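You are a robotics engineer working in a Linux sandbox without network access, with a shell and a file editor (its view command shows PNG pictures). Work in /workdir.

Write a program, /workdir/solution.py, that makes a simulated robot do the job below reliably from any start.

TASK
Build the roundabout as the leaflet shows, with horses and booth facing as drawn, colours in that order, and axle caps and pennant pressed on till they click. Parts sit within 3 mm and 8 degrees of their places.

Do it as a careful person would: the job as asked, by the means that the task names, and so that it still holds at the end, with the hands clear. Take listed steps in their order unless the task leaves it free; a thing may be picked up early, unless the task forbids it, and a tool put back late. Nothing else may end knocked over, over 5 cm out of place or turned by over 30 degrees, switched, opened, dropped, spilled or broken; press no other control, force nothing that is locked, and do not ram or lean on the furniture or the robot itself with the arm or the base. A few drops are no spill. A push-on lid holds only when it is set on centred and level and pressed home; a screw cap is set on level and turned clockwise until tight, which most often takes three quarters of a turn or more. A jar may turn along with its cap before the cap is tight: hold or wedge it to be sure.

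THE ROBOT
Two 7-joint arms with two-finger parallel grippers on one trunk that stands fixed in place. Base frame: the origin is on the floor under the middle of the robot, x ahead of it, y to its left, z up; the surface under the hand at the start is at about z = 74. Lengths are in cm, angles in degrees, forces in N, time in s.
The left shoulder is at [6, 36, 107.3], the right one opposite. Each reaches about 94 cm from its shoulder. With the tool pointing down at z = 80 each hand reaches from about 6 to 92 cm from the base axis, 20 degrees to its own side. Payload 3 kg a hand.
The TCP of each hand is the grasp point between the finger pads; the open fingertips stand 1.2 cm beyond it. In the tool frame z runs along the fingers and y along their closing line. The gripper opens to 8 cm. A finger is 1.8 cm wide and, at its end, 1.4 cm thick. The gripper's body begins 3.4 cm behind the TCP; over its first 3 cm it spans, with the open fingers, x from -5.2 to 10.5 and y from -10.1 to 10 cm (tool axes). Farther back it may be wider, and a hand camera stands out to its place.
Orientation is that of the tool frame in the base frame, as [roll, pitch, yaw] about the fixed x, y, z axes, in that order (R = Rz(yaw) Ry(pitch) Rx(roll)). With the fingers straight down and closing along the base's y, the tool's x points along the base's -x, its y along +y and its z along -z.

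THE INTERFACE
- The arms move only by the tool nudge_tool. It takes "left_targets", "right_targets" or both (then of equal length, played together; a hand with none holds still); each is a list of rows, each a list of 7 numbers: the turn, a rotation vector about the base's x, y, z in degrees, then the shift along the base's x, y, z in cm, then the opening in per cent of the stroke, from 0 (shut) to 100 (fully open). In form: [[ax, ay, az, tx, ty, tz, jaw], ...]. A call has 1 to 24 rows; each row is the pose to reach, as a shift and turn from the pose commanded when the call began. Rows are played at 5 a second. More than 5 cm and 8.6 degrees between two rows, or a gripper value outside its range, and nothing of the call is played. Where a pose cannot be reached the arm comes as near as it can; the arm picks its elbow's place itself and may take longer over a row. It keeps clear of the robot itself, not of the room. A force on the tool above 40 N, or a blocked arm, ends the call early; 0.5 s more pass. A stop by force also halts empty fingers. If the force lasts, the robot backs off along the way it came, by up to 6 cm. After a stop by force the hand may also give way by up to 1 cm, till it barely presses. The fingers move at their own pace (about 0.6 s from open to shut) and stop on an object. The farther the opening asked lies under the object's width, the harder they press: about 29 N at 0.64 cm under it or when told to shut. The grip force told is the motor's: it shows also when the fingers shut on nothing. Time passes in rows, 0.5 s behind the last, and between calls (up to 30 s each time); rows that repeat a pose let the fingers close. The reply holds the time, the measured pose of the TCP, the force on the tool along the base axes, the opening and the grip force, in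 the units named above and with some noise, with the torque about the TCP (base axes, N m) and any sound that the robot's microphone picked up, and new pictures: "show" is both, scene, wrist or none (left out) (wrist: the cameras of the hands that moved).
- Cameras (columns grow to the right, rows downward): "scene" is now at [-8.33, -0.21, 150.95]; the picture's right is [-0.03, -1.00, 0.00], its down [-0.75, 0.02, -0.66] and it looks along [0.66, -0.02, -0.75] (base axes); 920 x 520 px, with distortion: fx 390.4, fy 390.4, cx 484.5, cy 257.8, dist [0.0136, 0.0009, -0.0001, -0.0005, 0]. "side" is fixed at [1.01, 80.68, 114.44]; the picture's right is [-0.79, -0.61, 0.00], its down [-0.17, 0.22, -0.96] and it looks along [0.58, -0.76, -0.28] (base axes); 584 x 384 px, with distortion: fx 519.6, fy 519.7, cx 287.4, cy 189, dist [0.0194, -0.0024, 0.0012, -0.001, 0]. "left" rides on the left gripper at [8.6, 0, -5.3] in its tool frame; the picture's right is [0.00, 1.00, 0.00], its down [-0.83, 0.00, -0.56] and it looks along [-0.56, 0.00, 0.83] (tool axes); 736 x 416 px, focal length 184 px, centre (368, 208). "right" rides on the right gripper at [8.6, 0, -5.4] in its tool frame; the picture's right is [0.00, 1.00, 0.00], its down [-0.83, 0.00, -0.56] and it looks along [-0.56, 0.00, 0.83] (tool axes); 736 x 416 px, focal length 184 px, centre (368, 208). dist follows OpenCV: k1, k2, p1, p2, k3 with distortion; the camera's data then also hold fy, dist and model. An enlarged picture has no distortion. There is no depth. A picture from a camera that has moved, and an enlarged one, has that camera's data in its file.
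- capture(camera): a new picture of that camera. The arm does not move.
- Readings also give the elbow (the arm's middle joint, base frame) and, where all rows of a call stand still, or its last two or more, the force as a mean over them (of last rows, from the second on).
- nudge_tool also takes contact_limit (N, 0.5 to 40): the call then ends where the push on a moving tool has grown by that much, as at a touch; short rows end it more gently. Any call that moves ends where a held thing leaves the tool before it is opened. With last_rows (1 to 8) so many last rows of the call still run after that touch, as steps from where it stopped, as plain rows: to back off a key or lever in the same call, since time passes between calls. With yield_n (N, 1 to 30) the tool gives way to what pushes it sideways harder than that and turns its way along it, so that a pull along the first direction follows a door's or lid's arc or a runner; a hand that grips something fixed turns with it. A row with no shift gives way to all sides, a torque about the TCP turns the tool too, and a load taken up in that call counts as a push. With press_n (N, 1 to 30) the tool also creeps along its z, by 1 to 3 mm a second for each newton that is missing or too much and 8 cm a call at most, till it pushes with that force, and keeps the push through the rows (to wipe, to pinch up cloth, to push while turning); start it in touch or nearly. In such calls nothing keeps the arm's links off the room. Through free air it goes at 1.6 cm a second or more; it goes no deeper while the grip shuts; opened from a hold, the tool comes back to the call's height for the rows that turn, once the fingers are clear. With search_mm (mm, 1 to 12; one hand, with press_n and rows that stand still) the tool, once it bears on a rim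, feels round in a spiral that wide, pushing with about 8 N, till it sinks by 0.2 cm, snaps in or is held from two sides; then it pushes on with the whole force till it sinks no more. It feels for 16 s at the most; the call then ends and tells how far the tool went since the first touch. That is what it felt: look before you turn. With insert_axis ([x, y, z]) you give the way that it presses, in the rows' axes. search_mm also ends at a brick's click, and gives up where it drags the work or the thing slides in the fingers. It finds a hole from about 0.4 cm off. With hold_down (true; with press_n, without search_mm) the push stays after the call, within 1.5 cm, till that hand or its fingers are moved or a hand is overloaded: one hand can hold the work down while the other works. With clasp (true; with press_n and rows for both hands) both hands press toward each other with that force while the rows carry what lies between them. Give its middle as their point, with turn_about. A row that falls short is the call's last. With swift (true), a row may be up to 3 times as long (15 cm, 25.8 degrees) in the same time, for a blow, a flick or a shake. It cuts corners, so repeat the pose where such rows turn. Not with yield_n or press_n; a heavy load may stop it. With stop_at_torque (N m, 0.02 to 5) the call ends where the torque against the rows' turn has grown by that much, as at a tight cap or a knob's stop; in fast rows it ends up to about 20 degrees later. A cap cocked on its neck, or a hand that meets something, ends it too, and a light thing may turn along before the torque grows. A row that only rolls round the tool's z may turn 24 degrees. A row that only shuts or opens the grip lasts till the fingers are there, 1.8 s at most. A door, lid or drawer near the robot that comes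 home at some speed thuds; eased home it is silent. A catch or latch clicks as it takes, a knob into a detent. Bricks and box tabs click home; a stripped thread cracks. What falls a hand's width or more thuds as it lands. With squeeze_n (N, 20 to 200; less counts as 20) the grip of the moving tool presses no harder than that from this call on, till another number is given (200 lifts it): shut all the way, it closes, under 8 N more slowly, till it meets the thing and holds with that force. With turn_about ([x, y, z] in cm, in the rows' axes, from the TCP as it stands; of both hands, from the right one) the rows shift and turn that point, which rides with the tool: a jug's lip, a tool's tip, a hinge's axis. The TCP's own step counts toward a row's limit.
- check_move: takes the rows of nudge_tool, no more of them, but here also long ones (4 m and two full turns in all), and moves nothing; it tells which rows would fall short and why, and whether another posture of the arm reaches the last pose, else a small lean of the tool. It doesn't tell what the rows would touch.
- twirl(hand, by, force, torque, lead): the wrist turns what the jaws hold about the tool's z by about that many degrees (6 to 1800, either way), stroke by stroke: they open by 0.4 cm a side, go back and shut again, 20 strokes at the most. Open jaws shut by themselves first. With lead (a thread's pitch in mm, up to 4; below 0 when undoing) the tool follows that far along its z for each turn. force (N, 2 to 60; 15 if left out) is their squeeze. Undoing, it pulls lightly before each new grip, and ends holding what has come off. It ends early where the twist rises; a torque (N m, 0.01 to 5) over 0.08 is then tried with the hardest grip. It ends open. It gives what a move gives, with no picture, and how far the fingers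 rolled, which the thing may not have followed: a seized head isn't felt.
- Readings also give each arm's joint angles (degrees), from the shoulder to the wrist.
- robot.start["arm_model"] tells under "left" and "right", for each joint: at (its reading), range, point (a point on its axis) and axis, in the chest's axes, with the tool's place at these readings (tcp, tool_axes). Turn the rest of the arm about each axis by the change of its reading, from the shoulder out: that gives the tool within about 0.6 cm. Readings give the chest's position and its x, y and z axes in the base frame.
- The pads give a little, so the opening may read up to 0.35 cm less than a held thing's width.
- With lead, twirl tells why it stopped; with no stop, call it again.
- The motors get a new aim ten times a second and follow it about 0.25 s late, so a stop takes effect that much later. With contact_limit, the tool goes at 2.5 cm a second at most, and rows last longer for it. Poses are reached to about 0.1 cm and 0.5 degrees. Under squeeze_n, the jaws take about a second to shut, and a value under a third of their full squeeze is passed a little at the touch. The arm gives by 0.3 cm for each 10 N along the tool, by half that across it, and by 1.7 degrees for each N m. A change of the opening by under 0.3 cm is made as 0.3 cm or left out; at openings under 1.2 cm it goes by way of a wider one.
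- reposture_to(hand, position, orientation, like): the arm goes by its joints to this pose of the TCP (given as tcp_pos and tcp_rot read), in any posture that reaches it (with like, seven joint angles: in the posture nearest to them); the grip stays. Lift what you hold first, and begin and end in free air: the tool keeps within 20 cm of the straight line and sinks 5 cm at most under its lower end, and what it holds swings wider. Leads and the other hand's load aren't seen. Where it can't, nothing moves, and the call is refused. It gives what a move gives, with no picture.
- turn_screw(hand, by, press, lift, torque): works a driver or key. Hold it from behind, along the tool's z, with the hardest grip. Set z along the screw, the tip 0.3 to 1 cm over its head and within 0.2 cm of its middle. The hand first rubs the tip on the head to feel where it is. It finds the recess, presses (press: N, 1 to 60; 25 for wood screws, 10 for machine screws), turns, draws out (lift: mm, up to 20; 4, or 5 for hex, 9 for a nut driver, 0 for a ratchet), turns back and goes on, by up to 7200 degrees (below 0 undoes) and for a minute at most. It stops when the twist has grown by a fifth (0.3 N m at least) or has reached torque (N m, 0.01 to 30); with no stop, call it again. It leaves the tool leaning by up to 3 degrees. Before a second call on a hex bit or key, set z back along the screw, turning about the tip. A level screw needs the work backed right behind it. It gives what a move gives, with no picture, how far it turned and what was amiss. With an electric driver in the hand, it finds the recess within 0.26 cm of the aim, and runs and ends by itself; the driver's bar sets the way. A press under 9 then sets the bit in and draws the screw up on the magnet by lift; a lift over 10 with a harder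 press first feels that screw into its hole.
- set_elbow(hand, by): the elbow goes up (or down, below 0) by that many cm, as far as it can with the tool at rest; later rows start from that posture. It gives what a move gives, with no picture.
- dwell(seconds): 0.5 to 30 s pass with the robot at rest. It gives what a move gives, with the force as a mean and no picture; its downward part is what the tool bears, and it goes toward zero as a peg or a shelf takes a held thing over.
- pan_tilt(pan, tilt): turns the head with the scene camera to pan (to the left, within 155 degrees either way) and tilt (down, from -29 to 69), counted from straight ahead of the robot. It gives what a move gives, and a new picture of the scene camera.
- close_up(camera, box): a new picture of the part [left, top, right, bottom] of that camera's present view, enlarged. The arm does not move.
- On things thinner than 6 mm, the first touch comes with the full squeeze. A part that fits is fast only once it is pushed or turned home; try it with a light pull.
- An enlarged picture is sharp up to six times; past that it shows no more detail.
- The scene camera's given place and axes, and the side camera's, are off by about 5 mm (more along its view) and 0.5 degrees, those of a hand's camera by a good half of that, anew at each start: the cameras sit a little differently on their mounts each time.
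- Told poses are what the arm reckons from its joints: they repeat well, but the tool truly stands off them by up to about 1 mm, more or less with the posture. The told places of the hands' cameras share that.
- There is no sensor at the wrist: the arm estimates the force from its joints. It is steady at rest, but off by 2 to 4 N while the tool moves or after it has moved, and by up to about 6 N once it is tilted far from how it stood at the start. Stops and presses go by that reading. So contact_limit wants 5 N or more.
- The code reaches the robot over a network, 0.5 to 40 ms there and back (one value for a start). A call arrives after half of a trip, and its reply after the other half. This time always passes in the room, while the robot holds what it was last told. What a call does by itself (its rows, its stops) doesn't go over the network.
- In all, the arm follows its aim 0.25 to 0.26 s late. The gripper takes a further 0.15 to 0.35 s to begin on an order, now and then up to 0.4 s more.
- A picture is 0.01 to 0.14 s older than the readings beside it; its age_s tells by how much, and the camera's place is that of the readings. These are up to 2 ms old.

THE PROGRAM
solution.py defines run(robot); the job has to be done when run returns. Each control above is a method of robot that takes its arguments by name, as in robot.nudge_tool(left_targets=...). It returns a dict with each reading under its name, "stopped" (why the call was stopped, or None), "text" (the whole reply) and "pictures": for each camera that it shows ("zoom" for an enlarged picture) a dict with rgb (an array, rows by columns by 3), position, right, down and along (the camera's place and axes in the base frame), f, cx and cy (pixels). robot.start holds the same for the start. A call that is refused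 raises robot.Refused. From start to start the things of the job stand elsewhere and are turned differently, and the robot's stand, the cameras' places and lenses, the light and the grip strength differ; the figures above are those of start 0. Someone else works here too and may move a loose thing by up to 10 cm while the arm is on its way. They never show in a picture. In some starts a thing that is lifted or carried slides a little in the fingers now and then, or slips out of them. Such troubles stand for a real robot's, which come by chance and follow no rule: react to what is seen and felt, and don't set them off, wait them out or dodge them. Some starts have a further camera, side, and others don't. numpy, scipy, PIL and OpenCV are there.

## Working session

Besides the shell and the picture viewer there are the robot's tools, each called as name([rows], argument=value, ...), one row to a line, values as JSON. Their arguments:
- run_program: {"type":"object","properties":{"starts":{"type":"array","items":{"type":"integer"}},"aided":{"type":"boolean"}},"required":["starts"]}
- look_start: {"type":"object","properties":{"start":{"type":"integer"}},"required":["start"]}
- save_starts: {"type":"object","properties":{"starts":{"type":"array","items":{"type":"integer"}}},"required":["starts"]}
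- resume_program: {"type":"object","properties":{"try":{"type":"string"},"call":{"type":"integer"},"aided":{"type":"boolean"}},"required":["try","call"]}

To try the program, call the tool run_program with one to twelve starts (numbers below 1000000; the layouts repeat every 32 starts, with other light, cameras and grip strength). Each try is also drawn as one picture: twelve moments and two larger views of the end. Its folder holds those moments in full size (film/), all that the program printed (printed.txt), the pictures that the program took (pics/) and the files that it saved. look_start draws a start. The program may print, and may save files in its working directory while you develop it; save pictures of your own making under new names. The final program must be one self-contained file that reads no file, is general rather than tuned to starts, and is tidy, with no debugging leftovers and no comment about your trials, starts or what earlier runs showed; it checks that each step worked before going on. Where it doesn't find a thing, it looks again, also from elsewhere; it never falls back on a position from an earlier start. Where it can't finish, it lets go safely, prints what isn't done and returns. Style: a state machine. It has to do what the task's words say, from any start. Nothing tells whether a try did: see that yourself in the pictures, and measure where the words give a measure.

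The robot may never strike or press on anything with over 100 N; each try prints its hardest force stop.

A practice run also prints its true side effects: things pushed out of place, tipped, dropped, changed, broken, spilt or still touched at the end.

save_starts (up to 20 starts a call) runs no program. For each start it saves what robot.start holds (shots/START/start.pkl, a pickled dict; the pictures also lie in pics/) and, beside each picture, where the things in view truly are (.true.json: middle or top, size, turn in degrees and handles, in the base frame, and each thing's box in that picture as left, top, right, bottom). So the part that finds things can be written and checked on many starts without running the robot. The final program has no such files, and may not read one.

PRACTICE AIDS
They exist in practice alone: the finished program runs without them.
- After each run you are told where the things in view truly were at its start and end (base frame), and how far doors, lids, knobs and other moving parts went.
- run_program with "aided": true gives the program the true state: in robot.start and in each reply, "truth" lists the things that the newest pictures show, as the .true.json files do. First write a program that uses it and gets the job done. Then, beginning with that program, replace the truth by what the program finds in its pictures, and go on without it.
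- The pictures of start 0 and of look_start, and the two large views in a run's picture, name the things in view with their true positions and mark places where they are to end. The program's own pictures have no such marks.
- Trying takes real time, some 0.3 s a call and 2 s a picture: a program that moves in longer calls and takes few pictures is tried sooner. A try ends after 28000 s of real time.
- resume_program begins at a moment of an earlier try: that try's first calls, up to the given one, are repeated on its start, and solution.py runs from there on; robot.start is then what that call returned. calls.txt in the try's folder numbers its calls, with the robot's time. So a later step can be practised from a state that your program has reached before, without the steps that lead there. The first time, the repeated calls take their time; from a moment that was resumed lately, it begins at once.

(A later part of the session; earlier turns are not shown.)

```bash
cd /workdir/dev && cat src/a_geometry.py src/b_parts.py
```

```text
import collections
import contextlib
import copy
import functools
import itertools
from dataclasses import dataclass, replace
from enum import Enum, auto
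from typing import NamedTuple

import cv2
import numpy as np
from scipy.ndimage import grey_dilation
from scipy.optimize import least_squares
from scipy.spatial.transform import Rotation

X, Y, Z = np.eye(3)


# ---------------------------------------------------------------------------------------------
# Poses (4 x 4 matrices; cm and degrees)
# ---------------------------------------------------------------------------------------------

def pose(rotation, position):
    matrix = np.eye(4)
    matrix[:3, :3], matrix[:3, 3] = rotation, position
    return matrix


def shift(x=0.0, y=0.0, z=0.0):
    return pose(np.eye(3), (x, y, z))


def turn(axis, degrees=1.0):
    return pose(cv2.Rodrigues(np.radians(np.asarray(axis, float) * degrees))[0], (0, 0, 0))


def inverse(matrix):
    return pose(matrix[:3, :3].T, -matrix[:3, :3].T @ matrix[:3, 3])


def carry(matrix, points):
    return np.asarray(points) @ matrix[:3, :3].T + matrix[:3, 3]


def nudged(matrix, step):
    """The pose shifted by step[:3] and turned about its own origin by step[3:], in outer axes."""
    return pose(turn(step[3:])[:3, :3] @ matrix[:3, :3], matrix[:3, 3] + step[:3])


def difference(start, end):
    """The step that nudges the one pose into the other."""
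    spin = Rotation.from_matrix(end[:3, :3] @ start[:3, :3].T).as_rotvec(degrees=True)
    return np.concatenate([end[:3, 3] - start[:3, 3], spin])


def distance(start, end):
    """How far apart two poses are, ten degrees counting as a centimetre."""
    return length(difference(start, end) * (1, 1, 1, 0.1, 0.1, 0.1))


def raised(matrix, rise):
    return shift(z=rise) @ matrix


def spun(matrix, degrees, about):
    """The pose turned about the vertical through a point."""
    return shift(*about) @ turn(Z, degrees) @ shift(*np.negative(about)) @ matrix


def length(vector):
    return np.linalg.norm(vector, axis=-1)


def unit(vector):
    return vector / np.maximum(length(vector), 1e-12)[..., None]


def heading(vector):
    return np.degrees(np.arctan2(vector[1], vector[0]))


def wrapped(degrees, period=360.0):
    return (degrees + period / 2) % period - period / 2


def tilt(matrix):
    """The angle between a pose's z axis and the vertical."""
    return np.degrees(np.arccos(np.clip(matrix[2, 2], -1, 1)))


# ---------------------------------------------------------------------------------------------
# Meshes
# ---------------------------------------------------------------------------------------------

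RED, TEAL, GOLD, PURPLE, CREAM, GREY = range(6)


def lathe(profile, colours, at=(0.0, 0.0), sides=24):
    """A solid turned from a closed (radius, height) profile that runs outward along its foot.

    There is one colour for all, or one for each stretch of the profile; a tuple gives stripes."""
    angles = np.arange(sides) * 2 * np.pi / sides
    vertices = [(at[0] + max(r, 1e-3) * np.cos(a), at[1] + max(r, 1e-3) * np.sin(a), z)
                for r, z in profile for a in angles]
    faces = []
    for low in range(len(profile)):
        high = (low + 1) % len(profile)
        colour = colours[low] if isinstance(colours, list) else colours
        stripes = colour if isinstance(colour, tuple) else (colour,)
        for side in range(sides):
            following = (side + 1) % sides
            corners = [low * sides + side, low * sides + following,
                       high * sides + following, high * sides + side]
            faces.append((corners, stripes[side * len(stripes) // sides]))
    return np.array(vertices), faces


def prism(outline, low, high, colour, frame=np.eye(4)):
    """A solid drawn out along the frame's z from an anticlockwise outline."""
    count = len(outline)
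    vertices = carry(frame, [(x, y, z) for z in (low, high) for x, y in outline])
    faces = [(list(range(count))[::-1], colour), (list(range(count, 2 * count)), colour)]
    faces += [([i, (i + 1) % count, count + (i + 1) % count, count + i], colour)
              for i in range(count)]
    return vertices, faces


def rectangle(half_x, half_y, corner=0.0, steps=1, at=(0.0, 0.0)):
    """An outline with square, cut (one step) or rounded corners."""
    angles = np.linspace(0, np.pi / 2, steps + 1) if corner else [0.0]
    return [(at[0] + sx * (half_x - corner) + corner * np.cos(a + quarter * np.pi / 2),
             at[1] + sy * (half_y - corner) + corner * np.sin(a + quarter * np.pi / 2))
            for quarter, (sx, sy) in enumerate(((1, 1), (-1, 1), (-1, -1), (1, -1)))
            for a in angles]


def circle(radius, at=(0.0, 0.0), sides=12):
    return [(at[0] + radius * np.cos(a), at[1] + radius * np.sin(a))
            for a in np.arange(sides) * 2 * np.pi / sides]


def patch(outline, height, colour, frame=np.eye(4)):
    """A flat mark, such as the mouth of a hole, that faces along the frame's z."""
    return (carry(frame, [(x, y, height + 0.002) for x, y in outline]),
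            [(list(range(len(outline))), colour)])


def triangulate(points, normal):
    """Index triples that fill a flat polygon, by clipping its ears."""
    left, triangles = list(range(len(points))), []
    while len(left) > 4 or (len(left) == 4 and len(points) > 4):
        for k in range(len(left)):
            ear = [left[k - 1], left[k], left[(k + 1) % len(left)]]
            corners = points[ear]
            inward = np.cross(normal, np.roll(corners, -1, axis=0) - corners)
            others = points[[i for i in left if i not in ear]]
            inside = (((others[:, None] - corners) * inward).sum(-1) > 0).all(1)
            if (corners[2] - corners[0]) @ inward[0] > 0 and not inside.any():
                break
        triangles.append(ear)
        left.pop(k)
    return triangles + [[left[0], left[i], left[i + 1]] for i in range(1, len(left) - 1)]


class Mesh:
    """Coloured triangles, and the edges between them that can show in a picture."""

    def __init__(self, *solids):
        triangles, colours, edges = [], [], []
        for vertices, faces in solids:
            sides = {}
            for corners, colour in faces:
                points = vertices[corners]
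                normal = unit(np.cross(points, np.roll(points, -1, axis=0)).sum(0))
                for triple in triangulate(points, normal):
                    triangles.append(points[triple])
                    colours.append(colour)
                for pair in zip(corners, corners[1:] + corners[:1]):
                    sides.setdefault(tuple(sorted(pair)), []).append((normal, colour))
            for (a, b), meeting in sides.items():
                (first, colour), (second, other) = meeting[0], meeting[-1]
                sharp = len(meeting) == 1 or colour != other or first @ second < 0.8
                edges.append(np.concatenate([vertices[a], vertices[b], first, second, [sharp]]))
        triangles, edges = np.array(triangles), np.array(edges)
        areas = length(np.cross(triangles[:, 1] - triangles[:, 0], triangles[:, 2] - triangles[:, 0]))
        self.triangles, self.colours = triangles[areas > 1e-3], np.array(colours)[areas > 1e-3]
        self.starts, self.ends = edges[:, 0:3], edges[:, 3:6]
        self.normals, self.sharp = (edges[:, 6:9], edges[:, 9:12]), edges[:, 12] > 0
        self.vertices = np.unique(self.triangles.reshape(-1, 3).round(3), axis=0)
        self.middle = (self.vertices.min(0) + self.vertices.max(0)) / 2
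        self.radius = length(self.vertices - self.middle).max()

    @functools.cache
    def points(self, spacing):
        """Points all over the surface, about so far apart."""
        cloud = []
        for corners in self.triangles:
            sides = length(corners - np.roll(corners, 1, axis=0))
            apex, left, right = np.roll(corners, -sides.argmin() - 1, axis=0)
            out, over = np.meshgrid(*(np.linspace(0, 1, int(side / spacing) + 2)
                                      for side in (sides.max(), sides.min())))
            cloud.append(apex + out.reshape(-1, 1) * (left - apex + over.reshape(-1, 1) * (right - left)))
        cloud = np.concatenate([self.vertices, *cloud])
        cloud = cloud[np.argsort(-length(cloud - self.middle), kind="stable")]
        return cloud[np.unique(np.floor(cloud / spacing), axis=0, return_index=True)[1]]


def cast(triangles, rays):
    """Along each ray from the origin: how many ray lengths to the first triangle, and which."""
    a, b, c = triangles.transpose(1, 0, 2)
    normals = np.cross(b - a, c - a)
    offsets = (normals * a).sum(1)
    facing = np.flatnonzero(offsets < 0)
    depth, which = np.full(len(rays), np.inf), np.full(len(rays), -1)
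    a, b, c = a[facing], b[facing], c[facing]
    single = rays.astype(np.float32)
    inside = np.ones((len(rays), len(facing)), bool)
    for first, second in ((a, b), (b, c), (c, a)):
        inside &= single @ np.cross(first, second).astype(np.float32).T <= 0
    ray, face = np.nonzero(inside)
    face = facing[face]
    reach = offsets[face] / np.minimum((normals[face] * rays[ray]).sum(1), -1e-12)
    order = np.argsort(-reach)
    depth[ray[order]], which[ray[order]] = reach[order], face[order]
    return depth, which


# ---------------------------------------------------------------------------------------------
# The kit. A part's origin is the middle of its foot. The base's origin is the foot of the mast,
# with x to the right and y to the back as the leaflet draws it.
# ---------------------------------------------------------------------------------------------

TABLE_HEIGHT = 74.0
PLATE_HEIGHT, MAST_HEIGHT, AXLE_HEIGHT, PIN_HEIGHT = 2.0, 13.0, 2.8, 0.9
IDLER_AXLE, CRANK_AXLE, BOOTH_PLACE = (5.5, 0.0), (8.6, 0.0), (8.3, 4.4)
HOLE_PITCH, DECK_FLOOR, HORSE_RING = 1.27, 0.2, 4.6
FRONT = turn(X, 90)


def polar(radius, degrees):
    return radius * np.cos(np.radians(degrees)), radius * np.sin(np.radians(degrees))


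def hub(radius, bore, low, high, colour=GOLD, at=(0.0, 0.0)):
    return lathe([(bore, low), (radius, low), (radius, high - 0.045), (radius - 0.045, high),
                  (bore, high)], colour, at)


def pin(radius, low, high, at, colour=GREY):
    return lathe([(0, low), (radius, low), (radius, high - 0.17), (radius / 2, high), (0, high)],
                 colour, at, 12)


def base_mesh():
    outline = rectangle(8.69, 6.0, 0.5, 3, at=(1.7, 0.0))
    holes = [(1.7 + HOLE_PITCH * i, HOLE_PITCH * j) for i in range(-6, 7) for j in range(-4, 5)
             if j or i not in (-2, -1, 3, 5, 6)]
    return Mesh(prism(outline, -PLATE_HEIGHT, -0.004, GREY), patch(outline, -0.004, PURPLE),
                *(patch(circle(0.21, at, 10), 0, GREY) for at in holes),
                pin(0.3, 0, MAST_HEIGHT, (0, 0)),
                *(hub(0.49, 0.2, 0, 0.78, at=at) for at in (IDLER_AXLE, CRANK_AXLE)),
                *(pin(0.2, 0.78, AXLE_HEIGHT, at) for at in (IDLER_AXLE, CRANK_AXLE)),
                *(pin(0.2, 0, PIN_HEIGHT, np.add(BOOTH_PLACE, (x, 0))) for x in (-0.8, 0.8)))


def gear_mesh(radius, hub_radius, bore, height, holes, hole_radius, hole_ring):
    disc = lathe([(hub_radius, 0), (radius, 0), (radius, 0.24), (hub_radius, 0.24)], GOLD, sides=36)
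    return Mesh(disc, hub(hub_radius, bore, 0, height),
                *(patch(circle(hole_radius, polar(hole_ring, 360 * k / holes), 16), 0.24, GREY)
                  for k in range(holes)))


def deck_mesh():
    floor = lathe([(1.1, 0), (6.2, 0), (6.2, DECK_FLOOR), (5.89, DECK_FLOOR), (1.1, DECK_FLOOR)],
                  [PURPLE, PURPLE, PURPLE, CREAM, CREAM], sides=60)
    pins = [carry(turn(Z, 60 * k), (x, -HORSE_RING, 0))[:2] for k in range(6) for x in (-0.9, 0.9)]
    return Mesh(floor, hub(1.1, 0.35, 0, 2.0), *(pin(0.15, DECK_FLOOR, PIN_HEIGHT, at) for at in pins),
                *(patch(circle(0.22, polar(2.54, 30 * k), 10), DECK_FLOOR, GREY) for k in range(12)))


def horse_mesh(colour):
    body = [(-1.5, 1.18), (-1.34, 1.22), (-0.83, 1.94), (0.61, 1.94), (1.11, 1.62), (0.98, 1.31),
            (1.23, 1.21), (1.4, 1.72), (1.02, 2.08), (1.1, 2.92), (1.52, 2.74), (1.7, 2.87),
            (1.15, 3.54), (1.05, 3.87), (0.9, 3.52), (0.3, 2.82), (-0.75, 2.76), (-1.25, 2.65),
            (-1.61, 2.77), (-1.7, 1.96), (-1.36, 2.52), (-1.13, 2.01)]
    saddle = rectangle(0.385, 0.35, 0.1, at=(-0.205, 2.57))
    return Mesh(prism(rectangle(1.51, 0.705, 0.3), 0, 0.77, CREAM),
                *(patch(circle(0.185, (x, 0)), 0.77, GREY) for x in (-0.9, 0.9)),
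                prism(circle(0.187), 0.77, 1.94, GOLD), prism(body, -0.5, 0.5, colour, FRONT),
                prism(saddle, -0.53, 0.53, GOLD, FRONT))


def booth_mesh():
    return Mesh(prism(rectangle(1.4, 1.0, 0.1), 0, 3.2, CREAM),
                prism([(-1.5, 3.2), (1.5, 3.2), (0, 4.28)], -1.1, 1.1, RED, FRONT),
                patch(rectangle(0.95, 0.54, 0.25, 2, at=(0, 2.17)), 1.0, GREY, FRONT),
                patch(rectangle(1.0, 0.44, at=(0, 0.86)), 1.0, RED, FRONT))


def crank_mesh():
    wheel = [(0.25, 0.875), (1.754, 0.875), (1.8, 0.921), (1.8, 1.024), (1.754, 1.07), (0.25, 1.07)]
    handle = [(0, 1.07), (0.345, 1.07), (0.345, 2.86), (0.25, 2.97), (0, 2.97)]
    return Mesh(lathe(wheel, RED, sides=32), lathe(handle, GREY, (1.35, 0), 16),
                lathe([(0.25, 0), (1.265, 0), (1.265, 0.875), (0.25, 0.875)], GREY))


def drum_mesh(colour):
    return Mesh(lathe([(0.33, 0), (1.2, 0), (1.2, 2.19), (0.33, 2.19)], (colour, CREAM) * 6))


def canopy_mesh():
    return Mesh(lathe([(0.9, 0), (5.71, 0), (5.71, 0.57), (0.9, 1.8)], (RED, CREAM) * 8, sides=48),
                hub(0.9, 0.34, 1.6, 2.65))


def cap_mesh():
    return Mesh(lathe([(0, 0.85), (0.24, 0.85), (0.24, 0), (0.605, 0), (0.65, 0.045), (0.65, 0.945),
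                       (0.5, 1.1), (0, 1.1)], TEAL))


def pennant_mesh():
    knob = [(0, 0.83), (0.35, 0.83), (0.35, 0), (0.65, 0), (0.7, 0.05), (0.7, 0.96), (0.57, 1.1), (0, 1.1)]
    return Mesh(lathe(knob, GOLD), lathe([(0, 1.1), (0.13, 1.1), (0.13, 3.66), (0.07, 3.72), (0, 3.72)], GOLD, sides=12),
                prism([(0.12, 2.55), (1.7, 3.11), (0.12, 3.63)], -0.02, 0.02, TEAL, FRONT))


class Pinch(NamedTuple):
    """Where the fingers can hold a part."""
    point: tuple
    width: float
    closing: tuple = None   # None where it is round: then any direction across its axis will do
    cost: float = 0.0
    skew: float = 0.0       # by so many degrees the shutting fingers turn it on the table


@dataclass(eq=False)
class Kind:
    """A kind of part: its looks, the ways it can be held and the ways it can lie."""
    name: str
    mesh: Mesh
    colour: int             # the colour that it is first looked for by
    patch_size: tuple       # between what widths (cm) a square of that patch's area lies
    period: float           # the turn after which it looks the same; 0 for any turn
    pinches: list
    downs: tuple = ()       # its own directions, other than its foot, that can point down at rest
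    stands: float = 16.0    # the tilt from which it settles when it is let go

    def rests(self):
        """Its poses on a level top: upright first."""
        rests = [np.eye(4)]
        for down in self.downs:
            lying = pose(Rotation.align_vectors([-Z], [unit(np.array(down, float))])[0].as_matrix(), (0, 0, 0))
            rests.append(shift(z=-carry(lying, self.mesh.vertices)[:, 2].min()) @ lying)
        return rests


def askew(pinch, *angles):
    """A pinch on flat faces, and the same with the fingers coming down askew by each angle."""
    return [pinch] + [pinch._replace(cost=pinch.cost + angle / 6, skew=sign * angle)
                      for angle in angles for sign in (-1, 1)]


def horse_kind(name, colour):
    pinches = [*askew(Pinch((-0.1, 0, 2.4), 1.05, Y), 18, 32), Pinch((0, 0, 2.6), 3.35, X, 5.0),
               *askew(Pinch((-0.6, 0, 1.46), 2.92, Z, 6.0), 20)]
    return Kind(name, horse_mesh(colour), colour, (0.8, 3.2), 360, pinches,
                ((0, 1, 0.07), (0, -1, 0.07), (1, 0, -0.07), (-1, 0, -0.1), (-0.38, 0, 0.92)), 20.0)


def drum_kind(name, colour):
    return Kind(name, drum_mesh(colour), colour, (0.7, 3.0), 60,
                [Pinch((0, 0, 1.45), 2.4), *askew(Pinch((0, 0, 1.1), 2.2, Z, 4.0), 20)], (X,), 25.0)


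BASE = base_mesh()
BOOTH = Kind("pay booth", booth_mesh(), RED, (1.0, 4.0), 360,
             [*askew(Pinch((0, 0, 1.85), 2.0, Y), 15), *askew(Pinch((0, 0, 1.85), 2.8, X), 15),
              Pinch((0, 0, 2.14), 4.28, Z, 6.0)],
             ((0, 1, -0.03), (0, -1, -0.03), (1, 0, -0.03), (-1, 0, -0.03), (0.58, 0, 0.81), (-0.58, 0, 0.81)))
COLLAR = Kind("thrust collar", Mesh(hub(0.9, 0.35, 0, 0.8, GREY)), GREY, (0.2, 1.8), 0,
              [Pinch((0, 0, 0.55), 1.8), *askew(Pinch((0, 0, 0.4), 0.8, Z, 4.0), 20)], (X,), 40.0)
GEAR = Kind("large gear", gear_mesh(3.54, 0.9, 0.35, 2.4, 6, 0.715, 2.165), GOLD, (3.5, 7.0), 60,
            [Pinch((0, 0, 1.7), 1.8), Pinch((0, 0, 0.12), 7.08, cost=4.0)], (Z, (0.63, 0, 0.78)), 68.0)
IDLER = Kind("idler gear", gear_mesh(1.82, 0.65, 0.24, 1.1, 4, 0.373, 1.14), GOLD, (1.6, 4.2), 90,
             [Pinch((0, 0, 0.8), 1.3), Pinch((0, 0, 0.12), 3.64, cost=4.0)], (Z, (0.57, 0, 0.82)), 68.0)
CRANK = Kind("crank wheel", crank_mesh(), RED, (1.6, 4.0), 360, [Pinch((0, 0, 0.97), 3.6)],
             ((-0.55, 0, 0.83), (0.6, 0.74, 0.31), (0.6, -0.74, 0.31)), 45.0)
CAP = Kind("axle cap", cap_mesh(), TEAL, (0.7, 2.0), 0,
           [Pinch((0, 0, 0.6), 1.3), Pinch((0, 0, 0.35), 1.3, cost=1.0), *askew(Pinch((0, 0, 0.55), 1.1, Z, 4.0), 20)],
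           (X, Z), 25.0)
DECK = Kind("deck", deck_mesh(), GOLD, (1.5, 3.5), 60, [Pinch((0, 0, 1.4), 2.2)])
RED_HORSE = horse_kind("red horse", RED)
TEAL_HORSE = horse_kind("teal horse", TEAL)
YELLOW_HORSE = horse_kind("yellow horse", GOLD)
PURPLE_DRUM = drum_kind("purple drum", PURPLE)
RED_DRUM = drum_kind("red drum", RED)
CANOPY = Kind("canopy", canopy_mesh(), GOLD, (0.9, 2.6), 45, [Pinch((0, 0, 2.35), 1.8)])
PENNANT = Kind("pennant", pennant_mesh(), GOLD, (0.8, 2.2), 360,
               [Pinch((0, 0, 0.55), 1.4), Pinch((0, 0, 1.86), 3.72, Z, 4.0)],
               ((0.36, 0.93, 0), (0.36, -0.93, 0)), 22.0)


@dataclass(eq=False)
class Seat:
    """A part's place in the base's frame."""
    kind: Kind
    pose: np.ndarray
    entry: float            # the height of the tip of the pin that it goes on
    fall: float = 0.15      # how far it may slide down after it is let go
    pressed: bool = False
    on_deck: bool = False

    @property
    def on_mast(self):
        return self.entry == MAST_HEIGHT

    @property
    def on_two_pins(self):
        return self.on_deck or self.kind is BOOTH


DECK_HEIGHT = 3.2


def mast_seat(kind, height):
    return Seat(kind, shift(z=height), MAST_HEIGHT, fall=3.0)


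def horse_seat(kind, slot):
    where = turn(Z, 60 * slot) @ shift(0, -HORSE_RING, DECK_HEIGHT + DECK_FLOOR)
    return Seat(kind, where, DECK_HEIGHT + PIN_HEIGHT, on_deck=True)


# The leaflet's steps, in their order. The slots count anticlockwise from the front of the deck.
SEATS = [
    Seat(BOOTH, shift(*BOOTH_PLACE), PIN_HEIGHT), mast_seat(COLLAR, 0.0),
    mast_seat(GEAR, 0.8), Seat(IDLER, shift(*IDLER_AXLE, 0.8), AXLE_HEIGHT, fall=0.5),
    Seat(CRANK, shift(*CRANK_AXLE, 0.8), AXLE_HEIGHT, fall=0.5),
    *(Seat(CAP, shift(*axle, 1.92), AXLE_HEIGHT, fall=0.0, pressed=True) for axle in (IDLER_AXLE, CRANK_AXLE)),
    mast_seat(DECK, DECK_HEIGHT),
    horse_seat(RED_HORSE, 3), horse_seat(RED_HORSE, 0),
    horse_seat(YELLOW_HORSE, 2), horse_seat(YELLOW_HORSE, 5),
    horse_seat(TEAL_HORSE, 4), horse_seat(TEAL_HORSE, 1),
    mast_seat(PURPLE_DRUM, 5.2), mast_seat(RED_DRUM, 7.4),
    mast_seat(CANOPY, 9.6),
    Seat(PENNANT, shift(z=12.25), MAST_HEIGHT, fall=0.0, pressed=True),
]
DECK_SEAT, CANOPY_SEAT = (seat for seat in SEATS if seat.kind in (DECK, CANOPY))
```

```bash
cd /workdir/dev && cat src/c_fit.py src/d_scene.py
```

```text
# ---------------------------------------------------------------------------------------------
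# Pictures, and fitting meshes to their edges
# ---------------------------------------------------------------------------------------------

def told_camera(picture):
    axes = np.column_stack([picture["right"], picture["down"], picture["along"]])
    return pose(Rotation.from_matrix(axes).as_matrix(), picture["position"])


# Each colour is a stretch, and a width round it, in the plane of log(red / green) and
# log(blue / green) that has the table's hue at zero.
HUES = {RED: ((0.5, -0.07), (1.6, -0.16), 0.14), TEAL: ((-0.26, -0.01), (-1.0, -0.03), 0.11),
        GOLD: ((0.18, -0.52), (0.3, -1.4), 0.15), PURPLE: ((0.17, 0.15), (0.36, 0.42), 0.09),
        CREAM: ((0.09, -0.16), (0.11, -0.24), 0.09), GREY: ((0.0, 0.0), (0.04, -0.03), 0.08)}
DIRECTIONS = 8
EDGE_SLOPE = 0.04
EDGE_TRUST = 0.1


class View:
    """A picture with the pose of its camera and the table's hue as that camera sees it."""

    def __init__(self, picture, camera, table_hue=None, tool=None):
        self.rgb, self.camera, self.table_hue, self.tool = picture["rgb"], camera, table_hue, tool
        self.focal, self.centre = picture["f"], np.array([picture["cx"], picture["cy"]]) - 0.5
        self.size = np.array(self.rgb.shape[1::-1])
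        self.screens, self.smaller = [], {}

    def shades(self):
        return np.log(cv2.GaussianBlur(self.rgb.astype(np.float32), (0, 0), 0.8) + 16)

    def hues(self):
        return self.shades[..., ::2] - self.shades[..., 1:2]

    def commonest_hue(self, but=()):
        """The hue that most of the picture has, outside some meshes at their poses."""
        hues = self.hues[::3, ::3][silhouette(self, but)[::3, ::3] == 0]
        hue = np.median(hues, axis=0)
        for width in (0.1, 0.05, 0.03, 0.03):
            hue = np.average(hues, axis=0, weights=1 / (1 + (length(hues - hue) / width) ** 4))
        return hue

    def colours(self):
        """For each colour, how much each pixel looks like it."""
        chroma = self.hues - np.float32(self.table_hue)
        likeness = []
        for colour in range(len(HUES)):
            start, end, width = (np.float32(entry) for entry in HUES[colour])
            share = np.clip((chroma - start) @ (end - start) / length(end - start) ** 2, 0, 1)
            miss = length(chroma - start - share[..., None] * (end - start))
            likeness.append(1 / (1 + (miss / width) ** 4))
        return np.array(likeness)

    def features(self):
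        """The colours, and after them how clear an edge there is across each direction."""
        gx, gy = (cv2.Sobel(self.shades, -1, *order, scale=1 / 8) for order in ((1, 0), (0, 1)))
        slopes = [length(gx * np.float32(np.cos(a)) + gy * np.float32(np.sin(a)))
                  for a in np.arange(DIRECTIONS) * np.pi / DIRECTIONS]
        edges = [cv2.GaussianBlur(np.maximum(slope - other, 0) / (slope + EDGE_SLOPE), (0, 0), 0.7)
                 for slope, other in zip(slopes, np.roll(slopes, DIRECTIONS // 2, axis=0))]
        return np.concatenate([self.colours, edges])

    def scale(self, point):
        """Pixels to the centimetre at a point."""
        return self.focal / max(carry(inverse(self.camera), point)[2], 1.0)

    def reduced(self, factor):
        """The same view with fewer pixels."""
        divisor = int(1 / factor + 0.35)
        if divisor < 2:
            return self
        if divisor not in self.smaller:
            rgb = cv2.resize(self.rgb, None, fx=1 / divisor, fy=1 / divisor, interpolation=cv2.INTER_AREA)
            cx, cy = (self.centre + 0.5) / divisor
            self.smaller[divisor] = View(dict(rgb=rgb, f=self.focal / divisor, cx=cx, cy=cy), None, self.table_hue)
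        small = self.smaller[divisor]
        small.camera, small.screens = self.camera, self.screens
        return small

    def pixels(self, local):
        return self.centre + self.focal * local[..., :2] / np.maximum(local[..., 2:], 1e-3)

    def project(self, points):
        return self.pixels(carry(inverse(self.camera), points))

    def rays(self, pixels):
        flat = (np.asarray(pixels, float) - self.centre) / self.focal
        return np.concatenate([flat, np.ones_like(flat[..., :1])], axis=-1)

    def on_level(self, pixels, height):
        """Where the rays through these pixels meet a level plane."""
        rays = self.rays(pixels) @ self.camera[:3, :3].T
        return self.camera[:3, 3] + rays * (height - self.camera[2, 3]) / rays[..., 2:]

    def shows(self, pixels, margin=0.0):
        return ((pixels >= margin) & (pixels <= self.size - 1 - margin)).all(-1)

    def behind(self, items):
        """The same view, in which these meshes at their poses hide what lies behind them."""
        other = copy.copy(self)
        other.screens = [(mesh, inverse(self.camera) @ where) for mesh, where in items]
        return other

    def triangles(self, mesh, local):
        """The triangles of a mesh in the camera's frame, and after them those that may hide it."""
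        middle, triangles = carry(local, mesh.middle), [carry(local, mesh.triangles)]
        for screen, where in self.screens:
            other = carry(where, screen.middle)
            widths = np.arcsin(np.minimum((mesh.radius / length(middle), screen.radius / length(other)), 1))
            if np.arccos(np.clip(unit(middle) @ unit(other), -1, 1)) < widths.sum():
                triangles.append(carry(where, screen.triangles))
        return np.concatenate(triangles)


def sample(image, pixels):
    pixels = pixels.astype(np.float32)
    return cv2.remap(image, pixels[..., 0], pixels[..., 1], cv2.INTER_LINEAR,
                     borderMode=cv2.BORDER_REPLICATE)


@dataclass
class Contour:
    """Points on the visible edges of a mesh, and where the picture has an edge next to each."""
    edge: np.ndarray
    fraction: np.ndarray
    points: np.ndarray
    pixels: np.ndarray
    across: np.ndarray
    weight: np.ndarray
    offset: np.ndarray = None
    strength: np.ndarray = None


def contour(mesh, local, view, spacing=6.0):
    """The visible edges of a mesh whose pose is given in the camera's frame."""
    eye = inverse(local)[:3, 3]
    first, second = (((eye - mesh.starts) * normals).sum(1) > 0 for normals in mesh.normals)
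    edges = np.flatnonzero((first != second) | (mesh.sharp & first))
    spans = view.pixels(carry(local, mesh.ends[edges])) - view.pixels(carry(local, mesh.starts[edges]))
    shares = np.minimum(length(spans) / spacing, 80)
    counts = np.where(shares > 0.15, np.ceil(shares), 0).astype(int)
    index = np.repeat(np.arange(len(edges)), counts)
    fraction = (np.arange(len(index)) - (np.cumsum(counts) - counts)[index] + 0.5) / counts[index]
    edge = edges[index]
    points = mesh.starts[edge] + (mesh.ends[edge] - mesh.starts[edge]) * fraction[:, None]
    rays = carry(local, points)
    pixels = view.pixels(rays)
    seen = np.flatnonzero(view.shows(pixels, 3) & (rays[:, 2] > 1))
    depth, _ = cast(view.triangles(mesh, local), rays[seen])
    seen = seen[(1 - depth) * length(rays[seen]) < 0.04]
    across = unit(spans[index] @ np.array([[0.0, 1.0], [-1.0, 0.0]]))
    weight = shares[index] / counts[index]
    return Contour(edge[seen], fraction[seen], points[seen], pixels[seen], across[seen], weight[seen])


def find_edges(line, view, reach):
    """Looks across the contour, so many pixels either way, for the nearest clear edge."""
    if not len(line.points):
        line.offset = line.strength = np.zeros(0)
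        return line
    steps = np.arange(-np.ceil(reach) - 3, np.ceil(reach) + 4)
    along = line.across @ np.array([[0.0, 1.0], [-1.0, 0.0]])
    track = line.pixels[:, None] + line.across[:, None] * steps[:, None]
    profile = sum(sample(view.shades, track + side * along[:, None]) for side in (-1.5, 0, 1.5)) / 3
    slope = length(profile[:, 2:] - profile[:, :-2]) / 2
    before, here, after = slope[:, :-2], slope[:, 1:-1], slope[:, 2:]
    steps = steps[2:-2]
    clear = here / (here + EDGE_SLOPE)
    merit = clear * (here >= before) * (here >= after) * np.exp(-0.5 * (steps / reach) ** 2)
    rows, best = np.arange(len(merit)), merit.argmax(1)
    before, here, after = before[rows, best], here[rows, best], after[rows, best]
    line.offset = steps[best] + np.clip((after - before) / (2 * (2 * here - before - after) + 1e-9), -1, 1)
    line.strength = np.clip((here / EDGE_SLOPE - 0.25) * 2, 0, 1) * (merit[rows, best] > 0)
    return line


def align(tracks, spread, reaches, start=None, spacing=6.0):
    """Finds the parameters that lay meshes on the edges of their pictures.

    A track is (mesh, view, place), where place(parameters) is the mesh's pose in the view's
    camera frame. The parameters are expected within their spread of zero."""
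    spread = np.asarray(spread, float)
    values = np.zeros(len(spread)) if start is None else np.array(start, float)
    free = np.flatnonzero(spread > 0)
    for reach in reaches:
        lines = [find_edges(contour(mesh, place(values), view, spacing), view, reach)
                 for mesh, view, place in tracks]

        def misses(trial):
            return np.concatenate([
                ((view.pixels(carry(place(trial), line.points)) - line.pixels) * line.across).sum(1)
                - line.offset for (_, view, place), line in zip(tracks, lines)])

        miss = misses(values)
        probes = np.diag(spread * 1e-3)[free]
        slopes = np.column_stack([(misses(values + probe) - miss) * 1e3 for probe in probes])
        trust = np.concatenate([line.weight * line.strength for line in lines]) * EDGE_TRUST
        step = np.zeros(len(free))
        for scale in np.geomspace(reach, max(reach / 4, 0.7), 6):
            weight = trust / (1 + ((miss + slopes @ step) / scale) ** 2) ** 2
            step = np.linalg.solve((slopes.T * weight) @ slopes + np.eye(len(free)),
                                   -(slopes.T * weight) @ miss - values[free] / spread[free])
        values[free] += step * spread[free]
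    return values


def support(mesh, where, view, spacing=5.0):
    """The share of a mesh's visible edges that the picture bears out."""
    line = find_edges(contour(mesh, inverse(view.camera) @ where, view, spacing), view, 2.0)
    close = np.exp(-0.5 * (line.offset / 1.3) ** 2)
    return (line.weight * line.strength * close).sum() / (line.weight.sum() + 3)


def refine(mesh, guess, views, spread, error, spacing=6.0):
    """Fits a pose that is off by some error (cm), within a spread of three shifts and turns."""
    scale = max(view.scale(guess[:3, 3]) for view in views)
    reaches = np.geomspace(np.clip(error * scale, 3, 40), 2, 5)
    tracks = [(mesh, view, lambda step, back=inverse(view.camera): back @ nudged(guess, step))
              for view in views]
    return nudged(guess, align(tracks, spread, reaches, spacing=spacing))


def surface(mesh, local, view, count=250):
    """Pixels spread over the visible surface of a mesh, and the colours that they should have."""
    corners = view.pixels(carry(local, mesh.vertices))
    low, high = np.clip(corners.min(0), 0, view.size - 1), np.clip(corners.max(0), 0, view.size - 1)
    step = max(np.sqrt(np.prod(high - low) / count), 1.0)
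    pixels = np.stack(np.meshgrid(*(np.arange(a + step / 2, b, step) for a, b in zip(low, high))), -1)
    pixels = pixels.reshape(-1, 2)
    _, which = cast(view.triangles(mesh, local), view.rays(pixels))
    own = (which >= 0) & (which < len(mesh.triangles))
    return pixels[own], mesh.colours[which[own]]


def colour_match(mesh, where, view):
    """The share of a mesh's visible surface that has the right colour in the picture."""
    pixels, colours = surface(mesh, inverse(view.camera) @ where, view)
    columns, rows = np.round(pixels).astype(int).T
    return view.colours[colours, rows, columns].sum() / (len(colours) + 2)


def search(mesh, guess, view, reach):
    """Slides a mesh level over the picture by up to a reach (cm): the best score and its pose."""
    local = inverse(view.camera) @ guess
    line = contour(mesh, local, view, 3.0)
    pixels, colours = surface(mesh, local, view)
    directions = np.round(np.radians(heading(line.across.T)) / np.pi * DIRECTIONS).astype(int)
    channels = np.concatenate([colours, len(HUES) + directions % DIRECTIONS])
    weights = np.concatenate([np.full(len(colours), 0.4 / (len(colours) + 2)),
                              line.weight / (line.weight.sum() + 3)])
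    spots = np.round(np.concatenate([pixels, line.pixels])).astype(int)
    middle = carry(guess, mesh.middle)
    span = int(np.ceil(reach * view.scale(middle)))
    scores = np.zeros((2 * span + 1, 2 * span + 1), np.float32)
    for channel, weight, (x, y) in zip(channels, weights.astype(np.float32), spots):
        left, top = max(x - span, 0), max(y - span, 0)
        window = view.features[channel, top:y + span + 1, left:x + span + 1]
        left, top = left - x + span, top - y + span
        scores[top:top + window.shape[0], left:left + window.shape[1]] += weight * window
    best = np.array(np.unravel_index(scores.argmax(), scores.shape))[::-1] - span
    return scores.max(), shift(*(view.on_level(view.project(middle) + best, middle[2]) - middle)) @ guess


def scene_view(robot):
    """The table as the head sees it, put together from enlarged pictures."""
    wide = robot.pan_tilt(pan=0, tilt=45)["pictures"]["scene"]
    camera, zoom = told_camera(wide), 3.6
    whole = View(wide, camera)
    corners = whole.project([(x, y, TABLE_HEIGHT) for x in (24, 104) for y in (-62, 54)])
    low, high = np.maximum(corners.min(0), 0), np.minimum(corners.max(0), whole.size)
    centre = (whole.centre - low) * zoom
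    size = ((high - low) * zoom).astype(int)
    rgb, tile = np.zeros((size[1], size[0], 3), np.uint8), whole.size / zoom
    counts = np.ceil((high - low + 8) / (tile - 8)).astype(int)
    for corner in itertools.product(*map(np.linspace, low - 4, high + 4 - tile, counts)):
        corner = np.clip(corner, 0, whole.size - tile)
        box = [int(round(edge)) for edge in (*corner, *(corner + tile))]
        piece = View(robot.close_up(camera="scene", box=box)["pictures"]["zoom"], camera)
        ratio = whole.focal * zoom / piece.focal
        warp = np.column_stack([ratio * np.eye(2), centre - ratio * piece.centre])
        gain = wide["rgb"][box[1]:box[3], box[0]:box[2]].mean() / piece.rgb.mean()
        cv2.warpAffine(cv2.convertScaleAbs(piece.rgb, alpha=gain), warp, tuple(size), rgb,
                       cv2.INTER_CUBIC, cv2.BORDER_TRANSPARENT)
    view = View(dict(rgb=rgb, f=whole.focal * zoom, cx=centre[0] + 0.5, cy=centre[1] + 0.5), camera)
    view.table_hue = view.commonest_hue()
    return view
```

```bash
cd /workdir/dev && cat src/e_find.py
```

```text
# ---------------------------------------------------------------------------------------------
# Finding parts
# ---------------------------------------------------------------------------------------------

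SEARCH_SCALE = 13.0     # pixels to the centimetre at which a search is made
SURE, LIKELY, CLEAR_LEAD = 0.75, 0.55, 0.04
UPRIGHT_SPREAD = (0.3, 0.3, 0.03, 0.0, 0.0, 8.0)
LYING_SPREAD = (0.3, 0.3, 0.05, 4.0, 4.0, 8.0)
PROPPED_SPREAD = (0.6, 0.6, 0.6, 12.0, 12.0, 12.0)
FIRM_SPREAD = (0.025, 0.05, 0.025, 0.5, 0.5, 0.7)
SLID_SPREAD = (0.15, 0.05, 0.15, 1.0, 6.0, 4.0)


@dataclass(eq=False)
class Thing:
    kind: Kind
    pose: np.ndarray
    score: float = 1.0
    faced: bool = False     # whether a close view has told its front from its back
    propped: bool = False   # whether it lies on other things or leans against them

    @property
    def middle(self):
        return carry(self.pose, self.kind.mesh.middle)

    @property
    def item(self):
        return self.kind.mesh, self.pose


def likeness(mesh, where, view):
    """How well the picture bears out a mesh at a pose, from 0 to 1."""
    small = view.reduced(24.0 / view.scale(carry(where, mesh.middle)))
    return 0.65 * support(mesh, where, small, 3.0) + 0.35 * colour_match(mesh, where, small)


def settle(kind, guesses, view, reach):
    """The part that fits the picture best within a reach (cm) of one of the guessed poses."""
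    small = view.reduced(SEARCH_SCALE / view.scale(carry(guesses[0], kind.mesh.middle)))
    found = sorted((search(kind.mesh, guess, small, reach) for guess in guesses), key=lambda hit: -hit[0])
    things = []
    for score, where in found[:3]:
        if score > 0.85 * found[0][0]:
            spread = np.array(UPRIGHT_SPREAD if tilt(where) < 5 else LYING_SPREAD)
            where = refine(kind.mesh, where, [small], spread, 0.25, 3.0)
            if small is not view:
                where = refine(kind.mesh, where, [view], spread * (1, 1, 0.3, 1, 1, 1), 0.06)
            things.append(Thing(kind, where, likeness(kind.mesh, where, view)))
    return max(things, key=lambda thing: thing.score, default=Thing(kind, guesses[0], 0.0))


def resting(kind, rest, spot, level=TABLE_HEIGHT):
    """The poses that look different for a part in one of its rests, with its middle over a spot."""
    period = kind.period if tilt(rest) % 179 < 5 else 360
    rest = shift(*spot[:2] - carry(rest, kind.mesh.middle)[:2], level) @ rest
    return [spun(rest, spin, spot) for spin in np.arange(0, period or 1, 20 if kind.mesh.radius < 3 else period / 8)]


@functools.cache
def attitudes(kind):
    """Poses about the middle of a part's colour that give all its looks, within some degrees."""
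    corners = kind.mesh.triangles[kind.mesh.colours == kind.colour].reshape(-1, 3)
    centred = shift(*-(corners.min(0) + corners.max(0)) / 2)
    spins = np.arange(0, kind.period, min(30, kind.period / 3)) if kind.period else [0]
    return [turn(Z, bearing) @ turn(Y, lean) @ turn(Z, spin) @ centred for lean in range(0, 181, 30) for spin in spins
            for bearing in np.linspace(0, 360, max(round(14 * np.sin(np.radians(lean))), 1), endpoint=False)]


def prop(kind, view, pixel, known, guesses=()):
    """The part that fits the picture best in any attitude, at rest on the known items somewhere
    along a pixel's line of sight. Such a fit is easier to find, so it scores a little less."""
    mesh, guesses = kind.mesh, list(guesses)
    floor = np.maximum(cv2.morphologyEx(relief(known, 0.1, 0), cv2.MORPH_OPEN, disc(0.5 / CELL)), TABLE_HEIGHT)
    spots = view.on_level(pixel, TABLE_HEIGHT + np.arange(MAST_HEIGHT + 2, -1, -0.2)[:, None])
    for attitude in attitudes(kind):
        points = carry(attitude, mesh.points(0.5)) + spots[:, None]
        sunk = (floor[cells(points)] > points[..., 2]).mean(1) > 0.02
        guesses += [shift(*spot) @ attitude for spot in spots[1:][sunk[1:] > sunk[:-1]]]
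    rough, fine = (view.reduced(width / mesh.radius / view.scale(spots[-20])) for width in (30, 70))
    things = []
    for _, where in sorted((search(mesh, guess, rough, 1.0) for guess in guesses), key=lambda hit: -hit[0])[:16]:
        for picture, error in ((rough, 0.15), (fine, 0.08), (view, 0.02)):
            where = refine(mesh, where, [picture], PROPPED_SPREAD, error * mesh.radius, 3.0 + 3 * (picture is view))
        things.append(Thing(kind, where, likeness(mesh, where, view) - 2 * CLEAR_LEAD, faced=True, propped=True))
    return max(things, key=lambda thing: thing.score)


def flagged(thing, view):
    """The thing; a standing pennant is turned so that its flag covers the teal in a view."""
    if thing.kind is not PENNANT or tilt(thing.pose) > 20:
        return thing
    pole = np.maximum(*(silhouette(view, [(PENNANT.mesh, thing.pose @ turn(Z, spin))], GOLD) for spin in (0, 180)))
    teal = (view.colours[TEAL] - 0.4) * (1 - pole) / view.scale(thing.middle) ** 2

    def merit(spin):
        flag = silhouette(view, [(PENNANT.mesh, thing.pose @ turn(Z, spin))], TEAL)
        return teal[flag > 0].sum() - abs(spin) / 5000

    rough = max(range(-180, 180, 10), key=merit)
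    return replace(thing, pose=thing.pose @ turn(Z, max(range(rough - 8, rough + 9, 2), key=merit)), faced=True)


def relocate(thing, view, reach):
    """The thing as a closer view shows it, within a reach (cm) of where it was believed to be.
    Where it fits poorly as it was believed to lie, its other rests are tried."""
    kind = thing.kind

    def best(*angles):
        return settle(kind, [spun(thing.pose, angle, thing.middle) for angle in angles], view, reach)

    if kind.period != 360 and tilt(thing.pose) % 160 < 20:
        seen = replace(best(0), faced=True)
    else:
        kept, flipped = best(0, -20, 20), best(180, 160, 200)
        lead = kept.score - flipped.score
        seen = replace(flipped if lead < -CLEAR_LEAD else kept, faced=thing.faced or abs(lead) > CLEAR_LEAD)
    if seen.score > SURE:
        return seen
    level = carry(thing.pose, kind.mesh.vertices)[:, 2].min()
    other = settle(kind, [guess for rest in kind.rests for guess in resting(kind, rest, thing.middle, level)],
                   view, reach + 0.7)
    return other if other.score > max(seen.score + 2 * CLEAR_LEAD, LIKELY + 0.1) else seen


def refit(thing, view):
    """A held thing as a view shows it. The fingers centre it, but it can slide and turn between them."""
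    mesh, back = thing.kind.mesh, inverse(view.tool)
    local = copy.copy(view)
    local.camera = back @ view.camera

    def best(guesses, spread, error):
        poses = [view.tool @ refine(mesh, guess, [local], spread, error) for guess in guesses]
        return max((replace(thing, pose=where, score=likeness(mesh, where, view)) for where in poses),
                   key=lambda fit: fit.score)

    def variants(fit, slides, swings, spins):
        held = back @ fit.pose
        return ([shift(*slide) @ turn(Y, swing) @ held for slide in slides for swing in swings]
                + [held @ turn(Z, spin) for spin in spins])

    firm = best(variants(thing, np.outer((0, -0.06, 0.06), Y), [0], []), FIRM_SPREAD, 0.08)
    moved = length(firm.middle - thing.middle) > 0.1
    if firm.score > max(SURE, thing.score - 0.06) and not moved:
        return firm
    slid = best(variants(thing, np.outer((0, 0.3, 0.7), back[:3, :3] @ -Z), (0, -10, 10, -22, 22), (-20, -10, 10, 20)),
                SLID_SPREAD, 0.25)
    slid = best(variants(slid, np.outer((0, -0.25, 0.25), unit(local.camera[:3, 3])), (0, -4, 4), (-8, 8)),
                SLID_SPREAD, 0.1)
    return slid if slid.score > firm.score + (0.01 if moved else 0.07) else firm


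def track(items, screens, view, spread):
    """The small motion of the first of some items, which move as one, that fits them to a view,
    and how well the clearest of them then fits."""
    origin, back = items[0][1], inverse(view.camera)
    tracks = [(item[0], view.behind([other for other in items + screens if other is not item]),
               lambda step, local=inverse(origin) @ item[1]: back @ nudged(origin, step) @ local) for item in items]
    reaches = np.geomspace(np.clip(0.35 * view.scale(origin[:3, 3]), 4, 40), 2, 6)
    step = align(tracks, spread, reaches, spacing=8.0)
    return step, max(support(mesh, view.camera @ place(step), own) for mesh, own, place in tracks)


def blobs(view, colour, ignored=False):
    """The middles and sizes (pixels) of the patches of a colour; of grey, the dark spots."""
    if colour == GREY:
        light = view.shades[..., 1]
        mask = (cv2.morphologyEx(light, cv2.MORPH_BLACKHAT, np.ones((15, 15))) > 0.25)
        mask &= view.colours[GREY] > 0.4
    else:
        mask = view.colours[colour] > 0.5
        mask = cv2.morphologyEx(mask.astype(np.uint8), cv2.MORPH_CLOSE, np.ones((3, 3)))
    _, _, stats, middles = cv2.connectedComponentsWithStats(np.uint8(mask > ignored))
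    return [(middle, area) for middle, area in zip(middles[1:], stats[1:, cv2.CC_STAT_AREA]) if area >= 8]


def silhouette(view, items, colour=None):
    """The pixels that meshes at their poses cover, or those to which they give a colour."""
    mask, back = np.zeros(view.rgb.shape[:2], np.uint8), inverse(view.camera)
    for mesh, where in sorted(items, key=lambda item: item[1][2, 3]):
        a, b, c = local = carry(back @ where, mesh.triangles).transpose(1, 0, 2)
        shown = (local[..., 2] > 0.5).all(0) & ((np.cross(b - a, c - a) * a).sum(1) < 0)
        for corners, own in zip(view.pixels(local).transpose(1, 0, 2)[shown], mesh.colours[shown]):
            cv2.fillConvexPoly(mask, np.round(corners).astype(np.int32), int(colour in (None, own)))
    return mask


def guesses_at(kind, rests, view, pixel, area):
    """The poses on the table that would give such a patch of the part's colour."""
    spots = [view.on_level(pixel, TABLE_HEIGHT + carry(rest, kind.mesh.middle)[2]) for rest in rests]
    return [guess for rest, spot in zip(rests, spots) for guess in resting(kind, rest, spot)
            if kind.patch_size[0] <= np.sqrt(area) / view.scale(spot) <= kind.patch_size[1]]


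def detect(view, wanted, known):
    """The parts of the wanted kinds (a list, with repeats) that a view shows besides the known items.

    The patches of each colour are tried, where many parts are wanted at first only for standing
    ones. What is left of them is tried again, and last for parts that the known items prop up."""
    tried, done, few = [], set(), len(wanted) < 5
    covered = silhouette(view, known)
    free = cv2.erode(np.uint8(bare_table(view)), disc(1)) | covered
    for lying in (few, few, True):
        sure, doubtful = certainties(tried, wanted)
        taken = cv2.dilate(covered | silhouette(view, [thing.item for thing in sure]), disc(1))
        for kind in doubtful:
            for pixel, area in blobs(view, kind.colour, taken):
                guesses = guesses_at(kind, kind.rests if lying or kind is PENNANT else kind.rests[:1], view, pixel, area)
                trial = (kind, len(guesses), *pixel)
                if guesses and trial not in done and stands_free(kind, guesses[0], view, free):
                    done.add(trial)
                    thing = settle(kind, guesses, view, 0.7 + 0.25 * kind.mesh.radius)
                    tried += [thing] * bool(view.shows(view.project(carry(thing.pose, kind.mesh.vertices))).all())
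    for kind in certainties(tried, wanted)[1] if few else ():
        tried += [prop(kind, view.behind(known), pixel, known) for pixel in odd_patches(kind, view, known)[:3]]
    return best_of(tried, wanted)


def certainties(things, wanted):
    """The things that are surely what they seem, and the wanted kinds that they leave open."""
    sure = [thing for thing in best_of(things, wanted) if thing.score > SURE]
    return sure, list(collections.Counter(wanted) - collections.Counter(thing.kind for thing in sure))


def odd_patches(kind, view, known):
    """The middles of the patches of a part's colour on or next to the known items that these
    don't account for, the largest first."""
    gaps = cv2.distanceTransform(1 - silhouette(view, known), cv2.DIST_L2, 3)
    patches = blobs(view, kind.colour, cv2.dilate(silhouette(view, known, kind.colour), disc(2)))
    middles = []
    for pixel, area in sorted(patches, key=lambda patch: -patch[1]):
        scale = view.scale(view.on_level(pixel, TABLE_HEIGHT + 4))
        if (0.7 * kind.patch_size[0] < np.sqrt(area) / scale < 1.2 * kind.patch_size[1]
                and gaps[int(pixel[1]), int(pixel[0])] < kind.mesh.radius * scale):
            middles.append(pixel)
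    return middles


def stands_free(kind, where, view, free):
    """Whether there is some free ground around a part, unlike one on a leaflet or another kit."""
    ring = [(x, y, where[2, 3]) for x, y in circle(kind.mesh.radius + 1.0, where[:2, 3], 36)]
    return sample(free, view.project([ring])).mean() > 0.3


def best_of(things, wanted):
    """The likeliest things that don't stand in each other's place, no more than are wanted."""
    chosen = []
    for thing in sorted(things, key=lambda thing: -thing.score):
        room = wanted.count(thing.kind) > sum(other.kind is thing.kind for other in chosen)
        if thing.score > LIKELY and room and not any(overlap(thing, other) for other in chosen):
            chosen.append(thing)
    return chosen


def overlap(one, other):
    radii = sorted(thing.kind.mesh.radius for thing in (one, other))
    return length((one.middle - other.middle)[:2]) < 0.7 * radii[1]


def find_base(view):
    """The base's pose from the largest purple patch in a picture, and how well it fits."""
    patches = blobs(view, PURPLE)
    if not patches:
        return None, 0.0
    level = TABLE_HEIGHT + PLATE_HEIGHT
    middle = view.on_level(max(patches, key=lambda patch: patch[1])[0], level)
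    guesses = [shift(*middle) @ turn(Z, yaw) @ shift(*-BASE.middle[:2]) for yaw in range(0, 360, 5)]
    small = view.reduced(0.6 * SEARCH_SCALE / view.scale(middle))
    where = max((search(BASE, guess, small, 1.5) for guess in guesses), key=lambda hit: hit[0])[1]
    return fit_base([where, where @ shift(*BASE.middle[:2]) @ turn(Z, 180) @ shift(*-BASE.middle[:2])], view, 1.0)


def fit_base(guesses, view, reach):
    """The base's pose in the frame that the view's camera is believed in, and how well it fits.

    A fit can catch on the wrong row of the plate's holes, so the rows next to it are tried too."""
    small = view.reduced(SEARCH_SCALE / view.scale(guesses[0][:3, 3]))

    def best(starts):
        poses = [refine(BASE, where, [small], (0.3, 0.3, 0.4, 0.7, 0.7, 2.0), 0.3) for where in starts]
        poses = [refine(BASE, where, [view], (0.3, 0.3, 0.3, 0.5, 0.5, 1.0), 0.1) for where in poses]
        return max(((where, support(BASE, where, view)) for where in poses), key=lambda fit: fit[1])

    hits = [sorted((search(BASE, raised(guess, rise), small, reach) for rise in np.linspace(-1.2, 1.2, 7)),
                   key=lambda hit: -hit[0]) for guess in guesses]
    where, score = best([where for some in hits for _, where in some[:2]])
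    if score > 0.85:
        return where, score
    return best([where @ shift(HOLE_PITCH * x, HOLE_PITCH * y) for x in (-1, 0, 1) for y in (-1, 0, 1)])


def calibrate(views, base):
    """From a hand camera's pictures of the base: the step that corrects the camera's mount, and
    the base's pose as that arm reckons it. The arm may also be off a little in each picture."""
    fits = [fit_base([base], view, 2.5) for view in views]
    views, seen = ([entry for entry, (_, score) in zip(entries, fits) if score > SURE]
                   for entries in (views, [where for where, _ in fits]))
    if len(views) < 3:
        return None
    spread = np.concatenate([[0.4] * 3, [0.5] * 3, (1, 1, 0.1, 0.05, 0.05, 2), [0.02] * 3 * len(views)])

    def placer(index):
        return lambda values: inverse(shift(*values[12 + 3 * index:][:3]) @ views[index].camera
                                      @ nudged(np.eye(4), values[:6])) @ nudged(base, values[6:12])

    def misses(values):
        return np.concatenate([values / spread] + [
            difference(placer(index)(values), inverse(view.camera) @ where) / np.repeat((0.005, 0.05), 3)
            for index, (view, where) in enumerate(zip(views, seen))])

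    values = least_squares(misses, np.zeros(len(spread))).x
    values = align([(BASE, view, placer(index)) for index, view in enumerate(views)], spread, (3, 2, 2), values)
    return values[:6], nudged(base, values[6:12])
```

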